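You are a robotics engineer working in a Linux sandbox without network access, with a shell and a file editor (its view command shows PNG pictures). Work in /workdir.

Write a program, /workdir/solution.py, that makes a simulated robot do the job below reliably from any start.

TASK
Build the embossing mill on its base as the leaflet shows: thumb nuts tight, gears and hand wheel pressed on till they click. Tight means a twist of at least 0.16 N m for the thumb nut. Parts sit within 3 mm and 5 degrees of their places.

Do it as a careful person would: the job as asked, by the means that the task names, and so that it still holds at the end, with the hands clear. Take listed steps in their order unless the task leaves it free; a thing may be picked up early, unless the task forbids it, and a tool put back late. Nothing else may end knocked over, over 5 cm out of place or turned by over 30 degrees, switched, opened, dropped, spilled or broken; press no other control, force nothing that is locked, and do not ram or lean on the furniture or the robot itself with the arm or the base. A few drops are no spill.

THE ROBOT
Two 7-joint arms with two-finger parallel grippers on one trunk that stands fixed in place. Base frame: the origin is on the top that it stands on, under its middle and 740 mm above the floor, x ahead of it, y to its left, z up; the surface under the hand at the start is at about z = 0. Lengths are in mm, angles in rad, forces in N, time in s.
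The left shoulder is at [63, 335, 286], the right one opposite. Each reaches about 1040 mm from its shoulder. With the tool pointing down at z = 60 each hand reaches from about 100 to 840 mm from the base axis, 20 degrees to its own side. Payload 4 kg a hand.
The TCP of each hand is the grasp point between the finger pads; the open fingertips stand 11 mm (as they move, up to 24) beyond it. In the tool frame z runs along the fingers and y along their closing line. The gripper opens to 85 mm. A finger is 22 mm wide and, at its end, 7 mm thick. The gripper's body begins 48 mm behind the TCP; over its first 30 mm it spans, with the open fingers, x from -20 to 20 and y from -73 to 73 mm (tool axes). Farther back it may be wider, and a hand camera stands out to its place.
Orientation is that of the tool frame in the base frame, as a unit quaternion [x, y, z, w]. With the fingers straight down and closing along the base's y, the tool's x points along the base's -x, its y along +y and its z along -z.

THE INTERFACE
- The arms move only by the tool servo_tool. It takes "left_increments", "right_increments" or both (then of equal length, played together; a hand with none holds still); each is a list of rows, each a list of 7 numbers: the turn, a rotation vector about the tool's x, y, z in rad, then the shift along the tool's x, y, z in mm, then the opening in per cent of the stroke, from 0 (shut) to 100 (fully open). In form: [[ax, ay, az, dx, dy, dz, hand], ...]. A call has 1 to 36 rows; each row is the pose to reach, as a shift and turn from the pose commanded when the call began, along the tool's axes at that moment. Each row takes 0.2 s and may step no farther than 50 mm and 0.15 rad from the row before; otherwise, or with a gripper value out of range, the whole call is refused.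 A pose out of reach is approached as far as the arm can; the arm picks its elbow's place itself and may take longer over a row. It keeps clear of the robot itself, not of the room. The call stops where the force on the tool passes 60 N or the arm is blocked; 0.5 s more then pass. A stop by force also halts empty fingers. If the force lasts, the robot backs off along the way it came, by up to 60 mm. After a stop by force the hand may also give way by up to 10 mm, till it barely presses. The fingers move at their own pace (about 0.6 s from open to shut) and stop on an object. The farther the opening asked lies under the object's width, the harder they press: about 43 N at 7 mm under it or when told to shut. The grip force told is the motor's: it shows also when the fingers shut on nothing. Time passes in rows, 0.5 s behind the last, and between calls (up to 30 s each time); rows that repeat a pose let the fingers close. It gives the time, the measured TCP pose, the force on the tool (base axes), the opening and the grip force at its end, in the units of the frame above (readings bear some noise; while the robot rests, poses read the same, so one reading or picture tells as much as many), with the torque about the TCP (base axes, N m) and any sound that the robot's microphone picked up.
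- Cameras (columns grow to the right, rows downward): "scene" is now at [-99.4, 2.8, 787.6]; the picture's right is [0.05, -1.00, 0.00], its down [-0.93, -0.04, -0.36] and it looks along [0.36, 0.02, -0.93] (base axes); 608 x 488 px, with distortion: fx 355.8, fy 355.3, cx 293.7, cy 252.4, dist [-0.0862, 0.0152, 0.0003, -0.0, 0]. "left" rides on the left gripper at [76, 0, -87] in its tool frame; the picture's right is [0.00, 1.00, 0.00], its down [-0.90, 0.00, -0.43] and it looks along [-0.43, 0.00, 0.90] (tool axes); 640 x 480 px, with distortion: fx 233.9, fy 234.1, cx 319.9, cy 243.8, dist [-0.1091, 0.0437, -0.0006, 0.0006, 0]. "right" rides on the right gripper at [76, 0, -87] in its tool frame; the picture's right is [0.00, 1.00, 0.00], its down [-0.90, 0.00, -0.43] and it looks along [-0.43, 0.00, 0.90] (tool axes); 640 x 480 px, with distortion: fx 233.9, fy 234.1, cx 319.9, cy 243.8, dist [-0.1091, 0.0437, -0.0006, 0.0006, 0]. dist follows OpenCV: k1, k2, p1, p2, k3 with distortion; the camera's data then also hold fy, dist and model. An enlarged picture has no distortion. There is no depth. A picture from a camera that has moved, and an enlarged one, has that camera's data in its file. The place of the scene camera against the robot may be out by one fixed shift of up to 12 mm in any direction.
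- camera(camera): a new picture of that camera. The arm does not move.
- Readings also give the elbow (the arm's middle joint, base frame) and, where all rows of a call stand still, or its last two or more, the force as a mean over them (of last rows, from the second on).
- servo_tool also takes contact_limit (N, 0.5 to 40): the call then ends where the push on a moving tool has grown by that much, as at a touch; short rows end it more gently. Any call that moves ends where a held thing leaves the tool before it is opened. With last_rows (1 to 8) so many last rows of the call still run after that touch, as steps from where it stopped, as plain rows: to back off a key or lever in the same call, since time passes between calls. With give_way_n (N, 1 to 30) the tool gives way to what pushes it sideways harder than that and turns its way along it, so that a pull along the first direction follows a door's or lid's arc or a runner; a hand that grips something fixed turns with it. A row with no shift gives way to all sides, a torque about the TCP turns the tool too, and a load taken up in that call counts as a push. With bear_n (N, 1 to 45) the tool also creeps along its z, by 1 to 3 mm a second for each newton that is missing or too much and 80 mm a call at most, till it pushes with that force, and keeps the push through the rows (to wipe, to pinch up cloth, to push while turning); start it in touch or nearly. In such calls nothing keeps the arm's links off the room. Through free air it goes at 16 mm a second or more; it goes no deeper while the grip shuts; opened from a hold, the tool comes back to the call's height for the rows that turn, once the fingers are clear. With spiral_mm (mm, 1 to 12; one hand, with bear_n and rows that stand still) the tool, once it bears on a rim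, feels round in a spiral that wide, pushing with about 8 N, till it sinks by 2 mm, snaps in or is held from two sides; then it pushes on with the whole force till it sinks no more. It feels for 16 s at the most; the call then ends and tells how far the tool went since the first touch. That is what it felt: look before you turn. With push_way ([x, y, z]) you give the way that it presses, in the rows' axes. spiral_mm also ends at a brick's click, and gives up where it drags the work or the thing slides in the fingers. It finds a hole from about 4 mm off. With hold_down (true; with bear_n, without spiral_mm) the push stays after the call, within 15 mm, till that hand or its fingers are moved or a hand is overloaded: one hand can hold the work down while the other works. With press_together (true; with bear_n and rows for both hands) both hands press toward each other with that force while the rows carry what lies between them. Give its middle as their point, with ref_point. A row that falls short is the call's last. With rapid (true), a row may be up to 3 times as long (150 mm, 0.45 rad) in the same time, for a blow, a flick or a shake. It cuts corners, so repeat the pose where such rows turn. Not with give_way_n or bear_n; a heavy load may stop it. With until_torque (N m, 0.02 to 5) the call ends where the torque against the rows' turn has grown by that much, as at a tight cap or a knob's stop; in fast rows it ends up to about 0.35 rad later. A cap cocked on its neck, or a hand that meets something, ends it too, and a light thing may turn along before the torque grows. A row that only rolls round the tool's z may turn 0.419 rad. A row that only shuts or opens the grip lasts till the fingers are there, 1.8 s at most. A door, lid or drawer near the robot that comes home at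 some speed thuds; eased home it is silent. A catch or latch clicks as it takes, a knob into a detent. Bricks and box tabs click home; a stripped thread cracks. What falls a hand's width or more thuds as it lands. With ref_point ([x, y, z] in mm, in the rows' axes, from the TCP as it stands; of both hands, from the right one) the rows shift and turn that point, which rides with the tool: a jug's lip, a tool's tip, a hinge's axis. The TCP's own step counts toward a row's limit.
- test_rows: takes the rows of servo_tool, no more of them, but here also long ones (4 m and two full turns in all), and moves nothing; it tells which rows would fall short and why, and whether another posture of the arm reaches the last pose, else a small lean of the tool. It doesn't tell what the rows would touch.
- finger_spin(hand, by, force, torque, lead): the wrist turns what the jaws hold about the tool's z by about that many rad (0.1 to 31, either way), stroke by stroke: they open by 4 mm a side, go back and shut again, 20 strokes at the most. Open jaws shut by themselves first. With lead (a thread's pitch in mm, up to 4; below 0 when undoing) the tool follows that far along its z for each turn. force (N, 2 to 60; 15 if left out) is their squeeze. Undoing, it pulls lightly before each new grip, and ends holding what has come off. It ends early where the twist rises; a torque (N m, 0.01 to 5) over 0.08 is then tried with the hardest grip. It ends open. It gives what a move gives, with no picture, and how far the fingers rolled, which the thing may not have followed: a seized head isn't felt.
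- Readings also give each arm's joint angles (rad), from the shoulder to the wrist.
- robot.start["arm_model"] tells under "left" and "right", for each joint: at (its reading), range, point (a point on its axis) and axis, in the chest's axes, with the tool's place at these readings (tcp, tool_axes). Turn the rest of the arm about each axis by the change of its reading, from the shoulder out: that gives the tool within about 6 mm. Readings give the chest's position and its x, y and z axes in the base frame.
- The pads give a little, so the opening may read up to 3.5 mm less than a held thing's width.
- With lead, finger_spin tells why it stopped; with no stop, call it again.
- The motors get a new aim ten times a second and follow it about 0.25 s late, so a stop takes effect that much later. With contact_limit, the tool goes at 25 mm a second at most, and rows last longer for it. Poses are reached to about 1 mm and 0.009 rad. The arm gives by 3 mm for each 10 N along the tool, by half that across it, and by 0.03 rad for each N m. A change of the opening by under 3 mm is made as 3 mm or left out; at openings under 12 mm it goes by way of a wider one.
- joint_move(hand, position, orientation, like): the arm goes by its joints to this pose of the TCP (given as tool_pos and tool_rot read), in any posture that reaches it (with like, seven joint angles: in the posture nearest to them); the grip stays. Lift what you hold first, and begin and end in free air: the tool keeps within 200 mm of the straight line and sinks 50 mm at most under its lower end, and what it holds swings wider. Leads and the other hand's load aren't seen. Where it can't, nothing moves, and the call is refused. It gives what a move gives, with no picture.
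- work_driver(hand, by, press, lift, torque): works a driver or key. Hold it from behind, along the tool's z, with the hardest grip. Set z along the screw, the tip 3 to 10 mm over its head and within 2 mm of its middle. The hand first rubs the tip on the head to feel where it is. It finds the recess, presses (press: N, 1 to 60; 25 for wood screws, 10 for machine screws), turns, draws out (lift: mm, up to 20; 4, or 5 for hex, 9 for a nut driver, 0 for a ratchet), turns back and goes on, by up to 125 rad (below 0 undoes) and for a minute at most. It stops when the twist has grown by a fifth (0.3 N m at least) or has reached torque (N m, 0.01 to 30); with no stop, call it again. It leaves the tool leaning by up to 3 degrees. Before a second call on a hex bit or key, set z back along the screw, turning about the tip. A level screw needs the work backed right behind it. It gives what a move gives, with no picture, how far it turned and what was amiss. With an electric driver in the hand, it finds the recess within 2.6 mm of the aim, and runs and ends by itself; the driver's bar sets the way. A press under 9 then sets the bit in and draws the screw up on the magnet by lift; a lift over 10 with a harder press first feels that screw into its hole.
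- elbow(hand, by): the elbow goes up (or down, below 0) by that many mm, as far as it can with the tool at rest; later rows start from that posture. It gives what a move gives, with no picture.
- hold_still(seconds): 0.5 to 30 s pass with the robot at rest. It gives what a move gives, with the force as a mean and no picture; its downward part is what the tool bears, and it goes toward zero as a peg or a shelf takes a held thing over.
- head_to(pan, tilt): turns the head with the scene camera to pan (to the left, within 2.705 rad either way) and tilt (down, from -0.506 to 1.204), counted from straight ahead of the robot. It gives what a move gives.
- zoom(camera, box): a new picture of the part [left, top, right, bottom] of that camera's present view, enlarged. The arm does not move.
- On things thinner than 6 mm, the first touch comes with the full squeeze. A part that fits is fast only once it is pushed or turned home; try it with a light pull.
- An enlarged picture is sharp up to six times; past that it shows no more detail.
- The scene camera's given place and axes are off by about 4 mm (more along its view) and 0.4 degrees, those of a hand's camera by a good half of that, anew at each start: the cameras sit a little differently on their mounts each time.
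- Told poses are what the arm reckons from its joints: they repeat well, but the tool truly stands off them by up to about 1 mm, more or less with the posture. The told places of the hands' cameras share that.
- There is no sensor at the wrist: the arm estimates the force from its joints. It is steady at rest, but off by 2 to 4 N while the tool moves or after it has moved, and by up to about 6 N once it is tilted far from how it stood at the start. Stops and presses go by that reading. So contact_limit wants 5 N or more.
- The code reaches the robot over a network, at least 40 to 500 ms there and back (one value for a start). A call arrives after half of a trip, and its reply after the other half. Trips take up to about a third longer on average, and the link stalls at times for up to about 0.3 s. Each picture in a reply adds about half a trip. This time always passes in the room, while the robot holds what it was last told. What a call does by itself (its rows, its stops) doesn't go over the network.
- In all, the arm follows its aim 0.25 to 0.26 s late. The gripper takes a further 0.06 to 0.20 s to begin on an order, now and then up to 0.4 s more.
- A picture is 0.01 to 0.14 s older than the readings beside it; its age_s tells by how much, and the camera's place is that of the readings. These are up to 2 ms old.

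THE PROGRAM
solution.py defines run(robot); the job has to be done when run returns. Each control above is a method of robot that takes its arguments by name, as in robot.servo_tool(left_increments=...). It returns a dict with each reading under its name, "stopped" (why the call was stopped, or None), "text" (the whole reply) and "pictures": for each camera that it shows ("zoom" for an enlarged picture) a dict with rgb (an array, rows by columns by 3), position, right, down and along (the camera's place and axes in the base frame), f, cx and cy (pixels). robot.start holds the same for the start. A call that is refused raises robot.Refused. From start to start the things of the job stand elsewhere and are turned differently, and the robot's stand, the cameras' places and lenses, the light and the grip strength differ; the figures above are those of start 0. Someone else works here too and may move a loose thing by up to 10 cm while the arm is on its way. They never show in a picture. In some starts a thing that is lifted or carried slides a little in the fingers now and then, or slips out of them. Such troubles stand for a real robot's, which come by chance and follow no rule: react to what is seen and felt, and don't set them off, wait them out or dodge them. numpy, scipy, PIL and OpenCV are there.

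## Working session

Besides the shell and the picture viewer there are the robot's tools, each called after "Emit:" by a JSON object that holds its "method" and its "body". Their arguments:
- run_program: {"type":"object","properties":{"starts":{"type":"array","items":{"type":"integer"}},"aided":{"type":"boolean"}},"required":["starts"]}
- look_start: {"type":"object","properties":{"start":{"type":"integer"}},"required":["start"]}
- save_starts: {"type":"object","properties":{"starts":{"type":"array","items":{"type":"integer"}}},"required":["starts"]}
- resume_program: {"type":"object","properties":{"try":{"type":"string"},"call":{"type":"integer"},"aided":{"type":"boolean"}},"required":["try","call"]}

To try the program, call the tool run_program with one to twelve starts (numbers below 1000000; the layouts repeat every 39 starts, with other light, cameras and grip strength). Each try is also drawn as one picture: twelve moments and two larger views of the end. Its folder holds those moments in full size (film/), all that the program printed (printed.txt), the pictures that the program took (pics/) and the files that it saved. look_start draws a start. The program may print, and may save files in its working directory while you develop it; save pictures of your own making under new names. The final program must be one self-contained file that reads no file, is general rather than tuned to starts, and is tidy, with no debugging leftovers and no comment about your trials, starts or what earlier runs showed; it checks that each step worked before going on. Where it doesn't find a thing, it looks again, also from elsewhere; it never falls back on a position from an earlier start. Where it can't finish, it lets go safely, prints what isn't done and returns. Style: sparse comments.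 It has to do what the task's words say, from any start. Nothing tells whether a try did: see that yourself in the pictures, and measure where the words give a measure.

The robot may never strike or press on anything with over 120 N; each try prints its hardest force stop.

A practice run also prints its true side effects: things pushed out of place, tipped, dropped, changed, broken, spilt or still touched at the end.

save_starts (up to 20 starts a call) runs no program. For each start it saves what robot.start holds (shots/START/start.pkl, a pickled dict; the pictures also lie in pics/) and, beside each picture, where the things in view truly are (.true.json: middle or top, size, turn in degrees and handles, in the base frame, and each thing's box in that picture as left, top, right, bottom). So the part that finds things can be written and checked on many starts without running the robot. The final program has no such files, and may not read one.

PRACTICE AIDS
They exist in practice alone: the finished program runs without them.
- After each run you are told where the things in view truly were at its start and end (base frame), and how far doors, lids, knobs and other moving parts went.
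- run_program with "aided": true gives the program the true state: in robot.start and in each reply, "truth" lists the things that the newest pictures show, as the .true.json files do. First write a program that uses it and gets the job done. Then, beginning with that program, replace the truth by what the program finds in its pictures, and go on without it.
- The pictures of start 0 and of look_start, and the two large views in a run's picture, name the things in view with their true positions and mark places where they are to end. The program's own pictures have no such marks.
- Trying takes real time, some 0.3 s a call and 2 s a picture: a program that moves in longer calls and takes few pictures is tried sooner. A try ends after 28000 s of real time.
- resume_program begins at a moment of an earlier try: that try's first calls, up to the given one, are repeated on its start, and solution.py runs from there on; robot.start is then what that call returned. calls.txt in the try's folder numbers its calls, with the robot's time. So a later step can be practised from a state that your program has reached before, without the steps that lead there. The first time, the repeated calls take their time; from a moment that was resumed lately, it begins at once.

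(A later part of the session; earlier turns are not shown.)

```bash
cd /workdir && cat src/70_motion.py
```

```text
# ---------------------------------------------------------------- moving and looking

LINK_ROOM, TRAVEL_ROOM, RELEASE_SPARE, ELBOW_DRIFT = 10.0, 15.0, 7.0, 25.0


class Slipped(Trouble):
    """The held part has left the fingers."""


class Link:
    """The robot, its newest readings and the clicks heard so far."""

    def __init__(self, robot):
        self.robot, self.readings, self.clicks = robot, dict(robot.start), 0

    def __call__(self, control, **arguments):
        try:
            reply = getattr(self.robot, control)(**{k: np.asarray(v).tolist() for k, v in arguments.items()})
        except self.robot.Refused as refusal:
            raise Trouble(f'{control} was refused: {refusal}')
        self.readings.update(reply)
        self.clicks += any(word in str(reply.get('heard')) for word in ('click', 'snap'))
        return reply


class Camera:
    def __init__(self, link, name):
        picture = link.readings['pictures'][name]
        self.link, self.name, self.mount, self.correction = link, name, camera_frame(picture), np.eye(4)
        self.matrix = np.array([[picture['f'], 0, picture['cx']], [0, picture['fy'], picture['cy']], [0, 0, 1]])
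        self.dist, self.size = np.array(picture['dist']), np.array(picture['rgb'].shape[1::-1])

    def view(self, points=None, blockers=(), carrier=np.eye(4)):
        """An enlarged picture that takes in the points as far as it can, or the whole field."""
        lo, hi = np.zeros(2), self.size
        if points is not None:
            local = carry(inv(carrier @ self.mount), points)
            local[:, 2] = np.maximum(local[:, 2], 0.55 * norm(local[:, :2], axis=1))
            pixels = cv2.projectPoints(local, 0 * Z, 0 * Z, self.matrix, self.dist)[0][:, 0]
            lo, hi = np.clip([pixels.min(0), pixels.max(0)], 0, self.size)
            extent = self.size * np.clip(((hi - lo) / self.size).max(), 1 / 6, 1)
            lo = np.clip((lo + hi - extent) / 2, 0, self.size - extent)
            hi = lo + extent
        picture = self.link('zoom', camera=self.name, box=np.r_[lo, hi].astype(int))['pictures']['zoom']
        return View(picture, self.correction, blockers)


def round_about(centre, radius):
    angles = spaced(0, 2 * pi, 0.5)
    return centre + radius * np.c_[np.cos(angles), np.sin(angles), 0 * angles]


def raised(pose, level):
    return shift(0, 0, max(0.0, level - pose[2, 3])) @ pose


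def way_out(pose):
    """Back along the fingers, then up."""
    return [shift(0, 0, h) @ pose @ shift(0, 0, -25) for h in (0, 65)]


def sweep_room(points, poses, obstacles, limit):
    """The least distance from the obstacles and from the bench top, for points that ride along the poses."""
    cloud = np.vstack([carry(T, points) for T in poses])
    return distances(cloud, obstacles, limit).min(), cloud[:, 2].min()


class Arm:
    def __init__(self, link, side, world):
        start = link.readings
        self.link, self.side, self.world, self.other = link, side, world, None
        self.chain = Chain(start['arm_model'][side], frame(np.array(start['chest axes']).T, start['chest position']))
        self.camera = Camera(link, side)
        self.camera.mount = inv(self.tool) @ self.camera.mount
        self.opening, self.load, self.held, self.parked, self.setbacks = 85.0, None, None, False, []

    def read(self, what):
        return np.array(self.link.readings[f'{self.side}_{what}'])

    @property
    def tool(self):
        return frame(Rotation.from_quat(self.read('tool_rot')).as_matrix(), self.read('tool_pos'))

    @property
    def q(self):
        return self.read('joint angles')

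    @property
    def gap(self):
        return float(np.clip(self.read('finger_gap'), 0, 85))

    def bodies(self):
        return [self.chain.column(), *self.chain.links(self.q), (hand_shape(round(self.gap)), self.tool)]

    def obstacles(self, but=None, whole=True):
        """What this arm has to keep off; unless whole, the other arm is taken to be parked."""
        return self.world.obstacles(but or self.load) + (self.other.bodies() if whole else self.other.chain.stood_up())

    def look(self, points, mill=True):
        blockers = self.bodies() + self.other.bodies() + self.world.mast + self.world.furniture + self.world.built * mill
        return self.camera.view(points, blockers, self.tool)

    def look_round(self, points):
        """Views from here and from up to three places beside."""
        start, views = self.tool, [self.look(points)]
        for k in (0, 2, 4, 1, 3, 5):
            way = line(self.tool, shift(45 * turn(Z * k * pi / 3)[:3, 0]) @ start)
            if len(views) < 4 and self.room(way, self.gap) > TRAVEL_ROOM and self.router().follow(self.q, way) is not None:
                self.play(way, settle=2)
                views.append(self.look(points))
        return views

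    def viewpoint(self, target, turned, distance):
        pose = shift(target) @ turned
        return pose @ shift(-self.camera.mount[:3, 3] - distance * unit(Z - 0.25 * X))

    def play(self, poses, opening=None, settle=0, **options):
        """Runs through the poses; tells whether the last was reached. Only with options may the arm stop early."""
        self.opening, self.parked = self.opening if opening is None else min(opening, 85.0), False
        ahead = list(poses) or [self.tool]
        goal = ahead[-1]
        room = self.chain.clearance(self.chain.follow(self.q, ahead)[0], self.obstacles(), 0)
        if room[np.isfinite(room)].min() < min(room[0] - 2, -2):
            raise Trouble(f'the {self.side} elbow has no room')
        ahead += [goal] * settle
        while ahead:
            batch, ahead = ahead[:36], ahead[36:]
            steps = [inv(self.tool) @ T for T in batch]
            rows = [np.r_[rotvec(T), T[:3, 3], max(self.opening, 0) / 0.85] for T in steps]
            stopped = self.link('servo_tool', **{f'{self.side}_increments': rows}, **options)['stopped']
            self.check_load()
            if self.load is None and 'left the tool' in str(stopped):
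                # What the fingertips only pushed on counts as held, so its parting ends the call.
                rest = batch[int(np.argmin([apart(self.tool, T) + 300 * angle(self.tool, T) for T in batch])):] + ahead
                ahead, stopped = line(self.tool, rest[0]) + rest[1:], None
            elif stopped:
                break
        reached = apart(self.tool, goal) < 4 and angle(self.tool, goal) < 0.04
        if not reached and not options and (stopped or not self.straight(goal, settle=1, contact_limit=20)):
            raise Trouble(f'the {self.side} arm fell short: {stopped}')
        return reached and not stopped

    def check_load(self):
        if self.load is not None:
            self.load.pose = self.tool @ self.held
            if self.gap < self.opening + 3.5:
                name, self.load = self.load.kind.name, None
                raise Slipped(f'the {name} left the fingers')

    def straight(self, *ends, step=45.0, **options):
        return self.play(line(self.tool, *ends, step=step), **options)

    def grip(self, opening):
        self.play([], opening, contact_limit=40)

    def let_go(self, away):
        self.load = None
        self.grip(self.gap + RELEASE_SPARE)
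        self.straight(shift(away) @ self.tool, settle=1)

    def sight_load(self):
        """Finds how the part sits in the fingers, in which it may have slid or turned; tells how well it fits the picture, unless hidden."""
        kind, tool, found = self.load.kind, self.tool, []
        pose = self.load.pose = tool @ self.held
        view = self.camera.view(self.load.surround(1.3), [(hand_shape(round(self.gap), True), tool)] + self.world.built + self.world.mast, tool)
        if edge_score(view, kind.detail, pose)[1] < 0.1:
            return 1.0
        pads, sigma = tool @ shift(0, 0, 15), [4, 0.8, 4, 0.006, 0.08, 0.006, 0.1 if kind.round else 1e-4]
        starts = [(0, 2, 0, 0), (0, -2, 0, 0), *itertools.product((0, 6, -6, 12, -12, 18, -18), [0], (0, 7, -6), (0, 0.15, -0.15, 0.32, -0.32))]
        for tried, (*slid, pivot) in enumerate(sorted(starts, key=lambda s: norm(np.multiply(s, (1, 1, 1, 45)))), 1):
            for look in kind.lookalikes if kind.round else HALF_TURN[:1]:
                def poses(x):
                    return [pads @ nudge(x) @ shift(slid) @ turn(Y * pivot) @ inv(pads) @ pose @ look @ turn(Z * x[6])]

                fitted = poses(align([view], kind.detail, poses, sigma, [4.5, 3.5, 3, 2, 1.5, 1, 0.6][2 * (tried == 1):]))[0]
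                slide = norm(carry(fitted, kind.shape.mid) - carry(pose, kind.shape.mid)) + 45 * norm(np.cross(fitted[:3, 2], pose[:3, 2]))
                score, share = edge_score(view, kind.detail, fitted)
                found.append((score * min(1, 0.4 + 0.75 * share) - 0.003 * slide, fitted))
            score, best = max(found, key=lambda f: f[0])
            if score > {1: 0.78, 14: 0.7, 47: 0.62}.get(tried, 1):
                break
        if score > 0.4:
            self.load.pose = best
            self.load.orient([view], [self.load])
            self.held = inv(tool) @ self.load.pose
        return score

    def room(self, poses, gap):
        return min(sweep_room(hand_shape(round(gap)).skin[::3], poses, self.obstacles(whole=False) + [self.chain.column()], 25))

    def press(self, way, force, opening=None, **options):
        """Pushes along the way with the force; tells how far the tool got."""
        start = self.tool
        self.play([start] * 3, opening, bear_n=force, push_way=way @ start[:3, :3], **options)
        return (self.tool - start)[:3, 3] @ way

    def sweep(self, start, end, on_top):
        """Comes down at the start and slides a thing along with the fingertips; tells how far they went."""
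        way = (end - start)[:3, 3]
        down = self.straight(way_out(start)[0], start, contact_limit=9)
        if on_top:
            self.press(-Z, 7)
            self.straight(shift(way) @ self.tool, step=6, bear_n=7, push_way=-Z @ start[:3, :3])
        elif down:
            self.straight(end, contact_limit=15)
        went = (self.tool - start)[:3, 3] * (1, 1, 0)
        off = shift(4 * (Z if on_top else -unit(way))) @ self.tool
        self.straight(off, *way_out(off))
        return went

    def options(self, first, then, obstacles, spare=0.0):
        """Postures at the first pose from which the arm can go straight on through the others, and what each costs."""
        q = self.chain.postures(first)
        if not len(q):
            return q, np.zeros(0)
        track = self.chain.follow(q, line(first, *then, step=60))
        room = self.chain.clearance(track, obstacles).min(1)
        free = (room > LINK_ROOM + spare) & (self.chain.margin(track).min(1) > spare / 150)
        return q[free], self.chain.awkward(track[free, -1]) + np.maximum(45 - room[free], 0) / 40

    def router(self):
        return Router(self, self.gap, self.obstacles(), self.load and (self.load.kind.shape, self.held))

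    def travel(self, goal, then=(), opening=None):
        if opening is not None and abs(opening - self.gap) > 3:
            free = [pose for _, pose in self.router().lifts(self.tool) if self.room([pose], opening) > 5]
            if free and apart(free[0], self.tool) > 1:
                self.straight(free[0])
            self.grip(opening)
        for _ in range(8):
            if self.chain.clearance(self.q, self.obstacles()) < 0:
                self.link('elbow', hand=self.side, by=80)
            if self.proceed(self.router().rows(goal, then), line(goal, *then, step=60)):
                return
        raise Trouble(f'the {self.side} elbow keeps straying')

    def proceed(self, rows, after):
        """Runs the rows, so few at a time that an elbow that takes another way touches nothing; tells whether the way stayed free."""
        router = self.router()
        while rows:
            track = self.chain.follow(self.q, rows)[0, 1:]
            sure = self.chain.clearance(track, router.obstacles, ELBOW_DRIFT * np.arange(1, len(rows) + 1)) > 0
            count = len(rows) if sure.all() else max(np.argmin(sure), 2)
            self.play(rows[:count], settle=2 * (count >= len(rows)))
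            rows = rows[count:]
            if router.follow(self.q, rows + after, 4) is None:
                return False
        return True

    def park(self):
        """Stands the arm up, above the other one's work and out of the head's view."""
        inward = -np.sign(self.chain.shoulder[1])
        for bearing, lean in itertools.product((0.0, 0.5 * inward, -0.5 * inward), (-0.1, 0.1)):
            if not self.parked:
                q = np.r_[bearing * self.chain.sign[0], lean, 0, 0.9, 0, 1.2, np.clip(self.q[6], -2.2, 2.2)]
                with contextlib.suppress(Trouble):
                    self.travel(self.chain.fk(q)[0][0])
                    self.parked = True


class Router:
    """Finds rows up, over and down to a goal that keep the hand and the links free and leave the moves after it open."""

    def __init__(self, arm, gap, obstacles, load=None):
        self.arm, self.chain, self.obstacles = arm, arm.chain, obstacles
        self.solid = obstacles + [arm.chain.column()]
        self.hand = hand_shape(round(gap)).skin[::3]
        self.pieces = [self.hand, carry(load[1], load[0].skin[::3])] if load else [self.hand]
        self.body = np.vstack(self.pieces)
        self.least = min(arm.chain.clearance(arm.q, obstacles) - 2, LINK_ROOM)

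    def lifts(self, pose, lean=0):
        """Poses above this one with hand and load in the open, and what each costs."""
        found, below, way = [], pose, self.arm.world.ways_up(pose)[lean]
        limits = [(points, min(sweep_room(points, [pose], self.solid, 3)[0] - spare, 1)) for points, spare in zip(self.pieces, (2, 3.5))]
        for level in [pose[2, 3]] + [z for z in (90, 120, 150, 200, 250, 320, 420) if z > pose[2, 3] + 10]:
            lifted = shift((level - pose[2, 3]) * way) @ pose
            if any(sweep_room(points, [below] + line(below, lifted, step=20), self.solid, 3)[0] < least for points, least in limits):
                break
            room, lowest = sweep_room(self.body, [lifted], self.solid, 20)
            if min(room, lowest) > TRAVEL_ROOM:
                found.append(((level - pose[2, 3]) / 300 + max(70 - lowest, 0) / 25, lifted))
            below = lifted
        return found + (self.lifts(pose, lean + 1) if len(found) < (3, 1, 0)[lean] and pose[2, 3] < 200 else [])

    def landings(self, goal, then, spare=0.0):
        """Cost, posture and pose of the ways to come down to the goal and go on from it."""
        lifts = self.lifts(goal) if sweep_room(self.hand, [goal], self.solid, 3)[0] > 1 else ()
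        return [(cost + more, q, end) for cost, end in lifts for q, more in zip(*self.arm.options(end, [goal, *then], self.obstacles, spare))]

    def leg(self, start, q, posture, end=None):
        """Rows that follow the tool as the joints go evenly to the posture; None where the hand would not be free."""
        steps = np.linspace(q, posture, 25)
        T = self.chain.fk(steps)[0]
        rows = np.r_[0, np.cumsum(np.maximum(apart(T[:-1], T[1:]) / 44, angle(T[:-1], T[1:]) / 0.13) + 1e-6)]
        at = np.linspace(0, rows[-1], 2 * int(rows[-1]) + 3)
        T = self.chain.fk(np.stack([np.interp(at, rows, joint) for joint in steps.T], 1))[0]
        if min(sweep_room(self.body, T[1:-1], self.solid, 20)) > TRAVEL_ROOM - 1:
            return line(start, *T[2:-1:2], T[-1] if end is None else end)

    def follow(self, q, poses, slack=0.0):
        track = self.chain.follow(q, poses)[0]
        if self.chain.clearance(track, self.obstacles).min() > self.least - slack:
            return track[-1]

    def attempts(self, nodes, targets):
        """Pairs of a reached place and a target posture: the direct ones, then ones from ever new places on random detours."""
        def cost(node, target):
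            return node[0] + target[0] + 0.3 * np.abs(target[1] - node[1]).max()

        yield from sorted(itertools.product(nodes, targets), key=lambda pair: cost(*pair))[:60]
        rng = np.random.default_rng(0)
        for _ in range(500):
            spent, q, start, rows = min((nodes[i] for i in rng.integers(len(nodes), size=2)), key=lambda n: n[0])
            toward = rng.uniform(0, 0.7) * (targets[rng.integers(len(targets))][1] - q)
            step = rng.uniform(0.4, 1.2) * rng.normal((0, -0.1, 0, -0.15, 0, 0.1, 0), (0.5, 0.25, 0.5, 0.25, 0.6, 0.5, 0.6))
            leg = self.leg(start, q, np.clip(q + toward + step, self.chain.lo + 0.2, self.chain.hi - 0.2))
            q = self.follow(q, leg) if leg else None
            if q is not None:
                nodes.append((spent + len(leg) / 20, q, leg[-1], rows + leg))
                yield nodes[-1], min(targets, key=lambda target: cost(nodes[-1], target) + rng.uniform(0, 1.5))

    def rows(self, goal, then):
        arm, chain, nodes, targets, found = self.arm, self.chain, [], self.landings(goal, then), []
        if not targets:
            raise Trouble(f'the {arm.side} hand has no room')
        for cost, start in self.lifts(arm.tool):
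            q = self.follow(arm.q, line(arm.tool, start))
            if q is not None:
                nodes.append((cost, q, start, line(arm.tool, start)))
        for (_, q, start, rows), (_, posture, end) in self.attempts(nodes or [(0, arm.q, arm.tool, [])], targets):
            leg = self.leg(start, q, posture, end)
            q = None if leg is None else self.follow(q, leg + line(end, goal) + line(goal, *then, step=60))
            if q is not None:
                awkward, wanted = chain.awkward(np.array([q, posture]))
                found.append((awkward + (len(rows) + len(leg)) / 40, rows + leg + line(end, goal)))
                if awkward < wanted + 0.6 or len(found) > 5:
                    break
        if not found:
            raise Trouble(f'the {arm.side} arm has no free way')
        return min(found, key=lambda f: f[0])[1]
```

```bash
cd /workdir && cat src/50_arm.py; cat dev/harness.py dev/main_steps.py
```

```text
# ---------------------------------------------------------------- the robot's build

def fingertip(gap):
    """How far the fingers reach past the TCP at this opening."""
    return np.sqrt(57.5 ** 2 - (gap / 2 - 5.5) ** 2) - 33


@functools.lru_cache(None)
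def hand_shape(gap, slim=False):
    """The hand with room to spare or, if slim, only what surely hides a held part from its camera."""
    g, tip = gap / 2, fingertip(gap)
    finger = [(11, (g, g + 7.5), (tip - 38, tip)), (7.5, (g, g + 13.5), (tip - 40, tip - 7)), (14, (g, g + 33), (tip - 60, tip - 40)),
              (19.5, (g if slim else min(g, 7 + g / 3), g + 13), (-80, tip - 43)), (14, (g, g / 2 + 53), (-66, tip - 56))]
    boxes = finger + [(x, (-b, -a), z) for x, (a, b), z in finger]
    if slim:
        return Shape([Solid(*box, edged=False) for box in boxes + [(20, 42, (-95, -60))]])
    boxes += [(20, 42, (-95, -48)), (14, 69, (-98, -56 - g / 4)), (30, 38, (-95, -79)), ((-58, -30), 20, (-122, -79)),
              ((62, 102), 16, (-120, -89)), ((30, 90), 12, (-122, -104)), ((30, 86), 46, (-172, -141))]
    return Shape([Solid(*box, edged=False) for box in boxes] + [rod(39, (-150, -95), edged=False), rod(47, (-175, -141), edged=False)])


COLUMN = Shape([rod(48, (0, 240), edged=False), rod(66, (230, 335), edged=False), Solid((-72, 0), 44, (0, 90), edged=False)])


def mast(pan):
    T = turn(Z * pan)
    return [(block(47, 47, (0, 100), 2), T), (block((-75, 82), 28, (92, 118)), T), (block((-200, -50), 70, (650, 850)), T),
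            strut(carry(T, (-10, 0, 100)), carry(T, (-138, 0, 660)), 32)]


def zyz(R):
    """Both sets of angles about z, y and z that make up each rotation."""
    a = np.c_[np.arctan2(R[:, 1, 2], R[:, 0, 2]), np.arccos(np.clip(R[:, 2, 2], -1, 1)), np.arctan2(R[:, 2, 1], -R[:, 2, 0])]
    return a, a * (1, -1, 1) + (pi, 0, pi)


class Chain:
    """An arm's kinematics; joint angles come in rows."""

    def __init__(self, model, chest):
        self.at, (self.lo, self.hi) = np.array(model['at']), np.array(model['range']).T
        self.point, axis = carry(chest, model['point']), unit(np.array(model['axis'])) @ chest[:3, :3].T
        self.axis, self.cross = axis, np.array([np.cross(np.eye(3), a) for a in axis])
        self.tool = chest @ frame(Rotation.from_matrix(np.array(model['tool_axes']).T).as_matrix(), model['tcp'])
        upright, P, A = (a[0] for a in self.fk(np.zeros(7)))
        self.upright, self.sign = upright[:3, :3], np.sign(A.sum(1))
        self.shoulder = np.r_[P[0, :2], P[1, 2]]
        self.upper, self.fore, self.hand = P[3, 2] - P[1, 2], P[5, 2] - P[3, 2], upright[2, 3] - P[5, 2]

    def fk(self, q):
        q = np.atleast_2d(q) - self.at
        steps = np.eye(3) + np.sin(q)[..., None, None] * self.cross + (1 - np.cos(q))[..., None, None] * (self.cross @ self.cross)
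        R, t, P, A = np.eye(3), 0, np.empty((len(q), 7, 3)), np.empty((len(q), 7, 3))
        for i in range(7):
            P[:, i], A[:, i] = R @ self.point[i] + t, R @ self.axis[i]
            R = R @ steps[:, i]
            t = P[:, i] - R @ self.point[i]
        T = np.tile(np.eye(4), (len(q), 1, 1))
        T[:, :3, :3], T[:, :3, 3] = R, t
        return T @ self.tool, P, A

    def reach(self, q, goal, steps=2):
        """The nearest joint angles for the goal, which is how the arm itself follows a row, and the miss that is left."""
        for k in range(steps + 1):
            T, P, A = self.fk(q)
            R = goal[:3, :3] @ T[:, :3, :3].transpose(0, 2, 1)
            miss = np.hstack([(goal[:3, 3] - T[:, :3, 3]) / 300, (R[:, [2, 0, 1], [1, 2, 0]] - R[:, [1, 2, 0], [2, 0, 1]]) / 2])
            if k == steps:
                return q, 300 * norm(miss, axis=1)
            arms, i, j = (T[:, None, :3, 3] - P) / 300, [1, 2, 0], [2, 0, 1]
            J = np.concatenate([A[..., i] * arms[..., j] - A[..., j] * arms[..., i], A], 2)
            step = (J @ np.linalg.solve(J.transpose(0, 2, 1) @ J + 1e-4 * np.eye(6), miss[..., None]))[..., 0]
            q = q + step * np.minimum(1, 0.5 / (np.abs(step).max(1, keepdims=True) + 1e-9))

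    def follow(self, q, poses):
        """Joint angles along the poses, for each of the first postures; nan from where the arm cannot follow."""
        track = [np.atleast_2d(q)]
        alive, least = np.ones(len(track[0]), bool), np.minimum(self.margin(track[0]) - 0.02, 0)
        for pose in poses:
            q = np.full_like(track[0], np.nan)
            if alive.any():
                ahead, miss = self.reach(track[-1][alive], pose)
                good = (miss < 1.5) & (self.margin(ahead) > least[alive]) & (np.abs(ahead - track[-1][alive]).max(1) < 0.6)
                alive[alive] = good
                q[alive] = ahead[good]
            track.append(q)
        return np.stack(track, 1)

    def margin(self, q):
        """How far the joints may still turn before they come near a stop or stretch the arm."""
        return np.minimum(np.minimum(q - self.lo, self.hi - q).min(-1) - 0.05, q[..., 3] - 0.3)

    def postures(self, goal):
        """Joint angles for the goal with the elbow up or swung aside."""
        wrist = goal[:3, 3] - self.hand * goal[:3, 2] - self.shoulder
        bend = (wrist @ wrist - self.upper ** 2 - self.fore ** 2) / (2 * self.upper * self.fore)
        if not np.cos(self.hi[3]) < bend < 0.97:
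            return np.zeros((0, 7))
        bend = np.arccos(bend)
        lean = np.arctan2(norm(wrist[:2]), wrist[2]) - np.arctan2(self.fore * np.sin(bend), self.upper + self.fore * np.cos(bend))
        swings = np.array([0, 0.2, -0.2, 0.45, -0.45, 0.75, -0.75, 1.1, -1.1])
        upper = Rotation.from_rotvec(np.outer(swings, unit(wrist))) * Rotation.from_euler('ZY', [np.arctan2(wrist[1], wrist[0]), lean])
        fore = (upper * Rotation.from_rotvec(Y * bend)).inv().as_matrix() @ goal[:3, :3] @ self.upright.T
        q = np.vstack([np.c_[a, np.full(len(a), bend), b] for a in zyz(upper.as_matrix()) for b in zyz(fore)]) * self.sign
        q = (q + pi) % (2 * pi) - pi
        q, miss = self.reach(q[(np.abs(q[:, 2]) < 2.2) & (np.abs(q[:, 4]) < 2.2)], goal)
        return q[(miss < 1) & (self.margin(q) > 0)]

    def wander(self, q):
        """How far the elbow may be off its forecast: near a joint's stop the arm swings it as it sees fit."""
        margin = np.delete(np.minimum(q - self.lo, self.hi - q), 3, -1).min(-1)
        return 12 * np.clip((0.45 - np.nan_to_num(margin)) / 0.15, 0, 1)

    def clearance(self, q, obstacles, stray=None):
        """The room that is left round the links, up to 48 mm, for joint angles of any shape."""
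        P = self.fk(np.nan_to_num(q.reshape(-1, 7)))[1]
        joints = np.stack([P[:, 1], P[:, 3], P[:, 5], P[:, 6]], 1)
        along = np.r_[np.linspace(0.4, 1, 5), np.linspace(1.15, 2, 7), np.linspace(2.3, 2.9, 3)]
        link, part = np.minimum(along.astype(int), 2), (along - np.minimum(along.astype(int), 2))[:, None]
        points = joints[:, link] * (1 - part) + joints[:, link + 1] * part
        stray = self.wander(q) if stray is None else stray
        radius = np.where(along == 1, 62, 50) + np.outer(stray, np.maximum(1 - np.abs(along - 1), 0))
        room = (np.minimum(distances(points, obstacles, radius.max() + 48), points[..., 2]) - radius).min(1)
        own = norm(points[:, 7:] - np.clip(points[:, 7:], self.shoulder * (1, 1, 0), self.shoulder), axis=2).min(1) - 105
        return np.where(np.isnan(q[..., 0]), -np.inf, np.minimum(np.minimum(room, own), 48).reshape(q.shape[:-1]))

    def swing(self, q):
        """How far the elbow is swung from its highest place."""
        P = self.fk(q)[1]
        along = P[:, 5] - P[:, 1]
        return np.arccos(np.clip((unit(np.cross(along, P[:, 3] - P[:, 1])) * unit(np.cross(along, Z))).sum(1), -1, 1))

    def awkward(self, q):
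        return self.swing(q) + np.maximum(np.abs(q) - (2.5, 1.8, 1.5, 2.35, 1.3, 1.85, 2.3), 0) @ (1, 1, 0.5, 2, 1, 2, 1)

    def column(self):
        return COLUMN, shift(self.shoulder * (1, 1, 0))

    def stood_up(self):
        return [self.column(), strut(self.shoulder, self.shoulder + (-45, 0, 470), 60)]

    def links(self, q):
        P = self.fk(q)[1][0]
        return [strut(P[1], P[3] + 45 * unit(P[3] - P[1]), 58), strut(P[3], P[5] + 40 * unit(P[5] - P[3]), 52), strut(P[5], P[6], 47)]


def line(start, *ends, step=48.0):
    """Poses along straight moves from start through the ends, as rows may take them."""
    poses = []
    for end in ends:
        n = max(apart(start, end) / step, angle(start, end) / 0.14)
        n = int(np.ceil(n - 1e-4))
        poses += [between(start, end, k / n) for k in range(1, n + 1)]
        start = end
    return poses


def upright(yaw, tilt=0.0):
    """The tool pointing down, its fingers swung by tilt to the camera's side."""
    return turn(Z * yaw) @ turn(Y * (pi + tilt))


# ======== dev harness
import pickle, time, os, traceback, sys
np.set_printoptions(precision=2, suppress=True, linewidth=200)
_LOG = sys.stdout if '_OFFLINE' in globals() else open('log.txt', 'w'); _N = [0]; _T0 = time.time(); _S = [0.0]; _ROBOT = [None]; _CMD = {}
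def log(*a):
    print(f'[{_N[0]} {_S[0]:.0f}s r{time.time()-_T0:.0f}]', *a, file=_LOG, flush=True)
_print = print
def print(*a, **k):
    if 'file' in k: _print(*a, **k)
    elif '_OFFLINE' in globals(): _print(*a, **k)
    else: log('PRINT', *a)
def pv(T): return np.r_[T[:3, 3], np.degrees(rotvec(T))]
_call = Link.__call__
def _logged(self, control, **arguments):
    try: r = _call(self, control, **arguments)
    except Trouble as e: log('REFUSED', e); raise
    _N[0] += 1; _S[0] = r.get('time_s', _S[0])
    hard = [l for l in r.get('text', '').split('\n') if 'hardest' in l]
    if hard and hard != _CMD.get('hard'): _CMD['hard'] = hard; log('PRINT', 'LEAN', hard[0][-8:])
    if _N[0] > _CMD.get('cap', 1e9) or time.time() > _CMD.get('tcap', 1e18): raise RuntimeError('CAP')
    if control == 'zoom':
        p = dict(r['pictures']['zoom']); p['rgb'] = cv2.imencode('.jpg', p['rgb'], [1, 97])[1]; p['readings'] = {k: v for k, v in self.readings.items() if k not in ('pictures', 'text', 'arm_model')}
        pickle.dump(p, open(f'z{_N[0]}.pkl', 'wb')); log('zoom', arguments['camera'], arguments['box'])
    else:
        h = arguments.get('hand') or ('left' if 'left_increments' in arguments else 'right')
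        n = len(arguments.get(h + '_increments', ()))
        R = self.readings
        M = frame(Rotation.from_quat(R[h + '_tool_rot']).as_matrix(), R[h + '_tool_pos'])
        if n and not r['stopped'] and h in _CMD and 'bear_n' not in arguments: row = arguments[h + '_increments'][-1]; _CMD[h] = _CMD[h] @ shift(row[3:6]) @ turn(row[:3])
        else: _CMD[h] = M
        err = np.r_[(M - _CMD[h])[:3, 3], np.degrees(rotvec(M @ inv(_CMD[h])))].round(1)
        log(control, h, n, {k: v for k, v in arguments.items() if 'increments' not in k and k not in ('hand', 'position', 'orientation')}, R[h + '_tool_pos'], 'gap', R[h + '_finger_gap'], 'F', R[h + '_wrist_force'], 'err', err, 'STOP ' + r['stopped'] if r['stopped'] else '', ('HEARD ' + str(r['heard'])) if r.get('heard') else '')
        if control not in ('servo_tool',) or r['stopped'] or set(arguments) - {h + '_increments', 'contact_limit'} or 'click' in r['text'] or 'thud' in r['text']: log('   text:', ' | '.join(l for l in r['text'].split('\n') if not l.startswith(('left_', 'right_', 'chest', 'head', 'time_s'))))
    return r
Link.__call__ = _logged
class _P(pickle.Pickler):
    def persistent_id(self, o):
        if o is _ROBOT[0]: return '@robot'
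        if isinstance(o, np.ndarray):
            for i, (_, seats) in enumerate(STEPS):
                for j, x in enumerate(seats):
                    if x is o: return f'STEPS[{i}][1][{j}]'
        if isinstance(o, (type, Kind, Shape)):
            for k, v in globals().items():
                if v is o: return k
class _U(pickle.Unpickler):
    def persistent_load(self, k): return _ROBOT[0] if k == '@robot' else eval(k)
def save(job, name):
    job.link.readings.pop('pictures', None)
    _P(open(name + '.ck', 'wb')).dump((job, _N[0])); log('CKPT', name, 'call', _N[0])
def restore(path):
    job, _N[0] = _U(open(path, 'rb')).load(); job.link.clicks = 0
    for a in job.arms: a.setbacks = []
    job.world.upset = set(); job.doubts = []
    for t in job.world.things:
        if t.seat is not None: t.seat = [x for _, S in STEPS for x in S if np.allclose(x[:3, 3], t.seat[:3, 3])][0]
    job.link.readings.update(_ROBOT[0].start); return job
_update = World.update
def _upd(self, views, near, reach, *a, **k):
    if '_OFFLINE' not in globals(): _P(open(f'w{_N[0]}.ck', 'wb')).dump((self, near, reach, a))
    seen = _update(self, views, near, reach, *a, **k)
    log('update', len(self.loose), 'STRAY' * bool(a and a[0]), [(t.kind.name, *t.middle.round(1).tolist(), round(float(np.degrees(np.arctan2(t.pose[1, 0], t.pose[0, 0])))), f'r{t.kind.rest_of(t.pose)}t{np.degrees(np.arccos(np.clip(t.pose[2, 2], -1, 1))):.0f}', round(float(t.score), 2)) for t in seen])
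    return seen
World.update = _upd

_trace = World.trace
def _tr(self, views, kind, *a):
    if '_OFFLINE' not in globals(): _P(open(f't{_N[0]}.ck', 'wb')).dump((self, kind, len(views), a))
    t0 = time.time(); seen = _trace(self, views, kind, *a)
    log('trace', kind.name, len(views), [(*t.middle.round(1).tolist(), f'r{t.kind.rest_of(t.pose)}t{np.degrees(np.arccos(np.clip(t.pose[2, 2], -1, 1))):.0f}', round(float(t.score), 2)) for t in seen], f'({time.time()-t0:.0f}s)')
    return seen
World.trace = _tr

def _wrap(cls, name, fmt):
    f = getattr(cls, name)
    def g(self, *a, **k):
        t = time.time(); r = f(self, *a, **k); log(name, fmt(self, r, *a, **k), f'({time.time()-t:.1f}s)'); return r
    setattr(cls, name, g)
_wrap(Job, 'choose', lambda s, r, *a: r[0] and ('NESTED' if not r[0].grasp else (r[0].thing.kind.name, r[0].arm.side, round(float(r[0].cost), 2), 'grasp', pv(r[0].grasp.pose), 'tilt', round(float(np.degrees(np.arccos(np.clip(-(r[0].thing.pose @ r[0].grasp.pose)[2, 2], -1, 1))))), 'open', r[0].opening, 'rel', round(float(r[0].release), 1), 'RELOCATE' if r[1] is None else r[1][:3, 3])))
_sl = Arm.sight_load
def _sl2(arm):
    h = arm.held; r = _sl(arm); c = arm.load.kind.shape.mid
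    log('sight_load', r if r is None else np.round(r, 2), 'moved', carry(arm.held, c) - carry(h, c), np.degrees(rotvec(arm.held @ inv(h))), 'at', carry(arm.held, c)); return r
Arm.sight_load = _sl2
_sh = Job.shove
def _sh2(job, t): log('PRINT', 'SHOVE', t.middle); return _sh(job, t)
Job.shove = _sh2
_se = Job.search
def _se2(job, *a): log('PRINT', 'SEARCH'); return _se(job, *a)
Job.search = _se2
_ts = Screwing.take_square
def _ts2(f, h): log('PRINT' if h > 5 else '', 'SQUARE', h); return _ts(f, h)
Screwing.take_square = _ts2
_wrap(Fitting, 'sight_seat', lambda s, r, *a: (pv(inv(s.world.mill @ s.seat) @ s.place), 'part', pv(inv(s.place) @ s.arm.tool @ s.arm.held @ inv(s.plan.twin))))
_wrap(Fitting, 'advance', lambda s, r, *a: (r, a, 'part', pv(inv(s.place) @ s.arm.tool @ s.arm.held @ inv(s.plan.twin))))
_wrap(Fitting, 'offset', lambda s, r: (s.kind.name, round(float(r[0]), 2), pv(r[1])))
_wrap(Fitting, 'push', lambda s, r, *a: ('felt', round(float(s.felt), 1)))
_pr = Arm.press
def _pr2(arm, *a, **k):
    r = _pr(arm, *a, **k); log('pressed', round(float(r), 2), 'moment', arm.read('moment')); return r
Arm.press = _pr2
if os.path.exists('/workdir/dev/hook.py') and '_OFFLINE' not in globals(): exec(open('/workdir/dev/hook.py').read())
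_fg = Thing.orient
def _fg2(t, views, earlier, *a):
    p = t.pose; _fg(t, views, earlier, *a)
    if earlier and earlier[0] is t and angle(p, t.pose) > 1: log('PRINT', 'FLIPPED in hand', round(float(t.sure), 1))
Thing.orient = _fg2
def run(robot):
    _ROBOT[0] = robot
    cfg = eval(open('/workdir/dev/cfg.txt').read())
    try:
        if cfg.get('from'):
            job = restore('/workdir/runs/' + cfg['from'] + '.ck')
            for a in job.arms: a.parked = bool(a.tool[2, 3] > 700); a.opening = a.gap
            exec(cfg.get('exec', ''))
        else:
            job = Job(robot); job.prepare(); save(job, 'prepared')
            log('mill', pv(job.world.mill), 'bench', job.world.bench.ravel(), 'corr', [pv(c.correction) for c in (job.arms[0].camera, job.arms[1].camera, job.head)])
        if not cfg.get('from'): log('===== 0 way'); _CMD.update(cfg=cfg, step=0, drops=0); job.make_way(); save(job, 'p0')
        n = 0
        for kind, seats in STEPS:
            for k in range(len(seats)):
                n += 1
                if n > cfg.get('upto', 20): return
                if n in cfg.get('skip', ()) or len(job.world.open_seats(kind)) < len(seats) - k: continue
                log('=====', n, kind.name); _CMD.update(cap=_N[0] + cfg.get('cap', 220), tcap=min(time.time() + cfg.get('tcap', 1500), _T0 + cfg.get('total', 7200)), step=n, cfg=cfg, drops=0)
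                log('RESULT', job.fit(kind, job.world.open_seats(kind))); save(job, f'p{n}')
            if kind is NUT and job.world.wanted(YELLOW_GEAR) and not cfg.get('noretight'): log('===== 17b again'); _CMD.update(cap=_N[0] + 200); r = job.retighten(); log('RESULT', all(r), r); save(job, 'p17b')
        job.clear_hands(); log('DONE'); _print('DONE', _T0, time.time())
    except Exception:
        log(traceback.format_exc()); _print('EXC', traceback.format_exc()[-150:], _T0, time.time())
```

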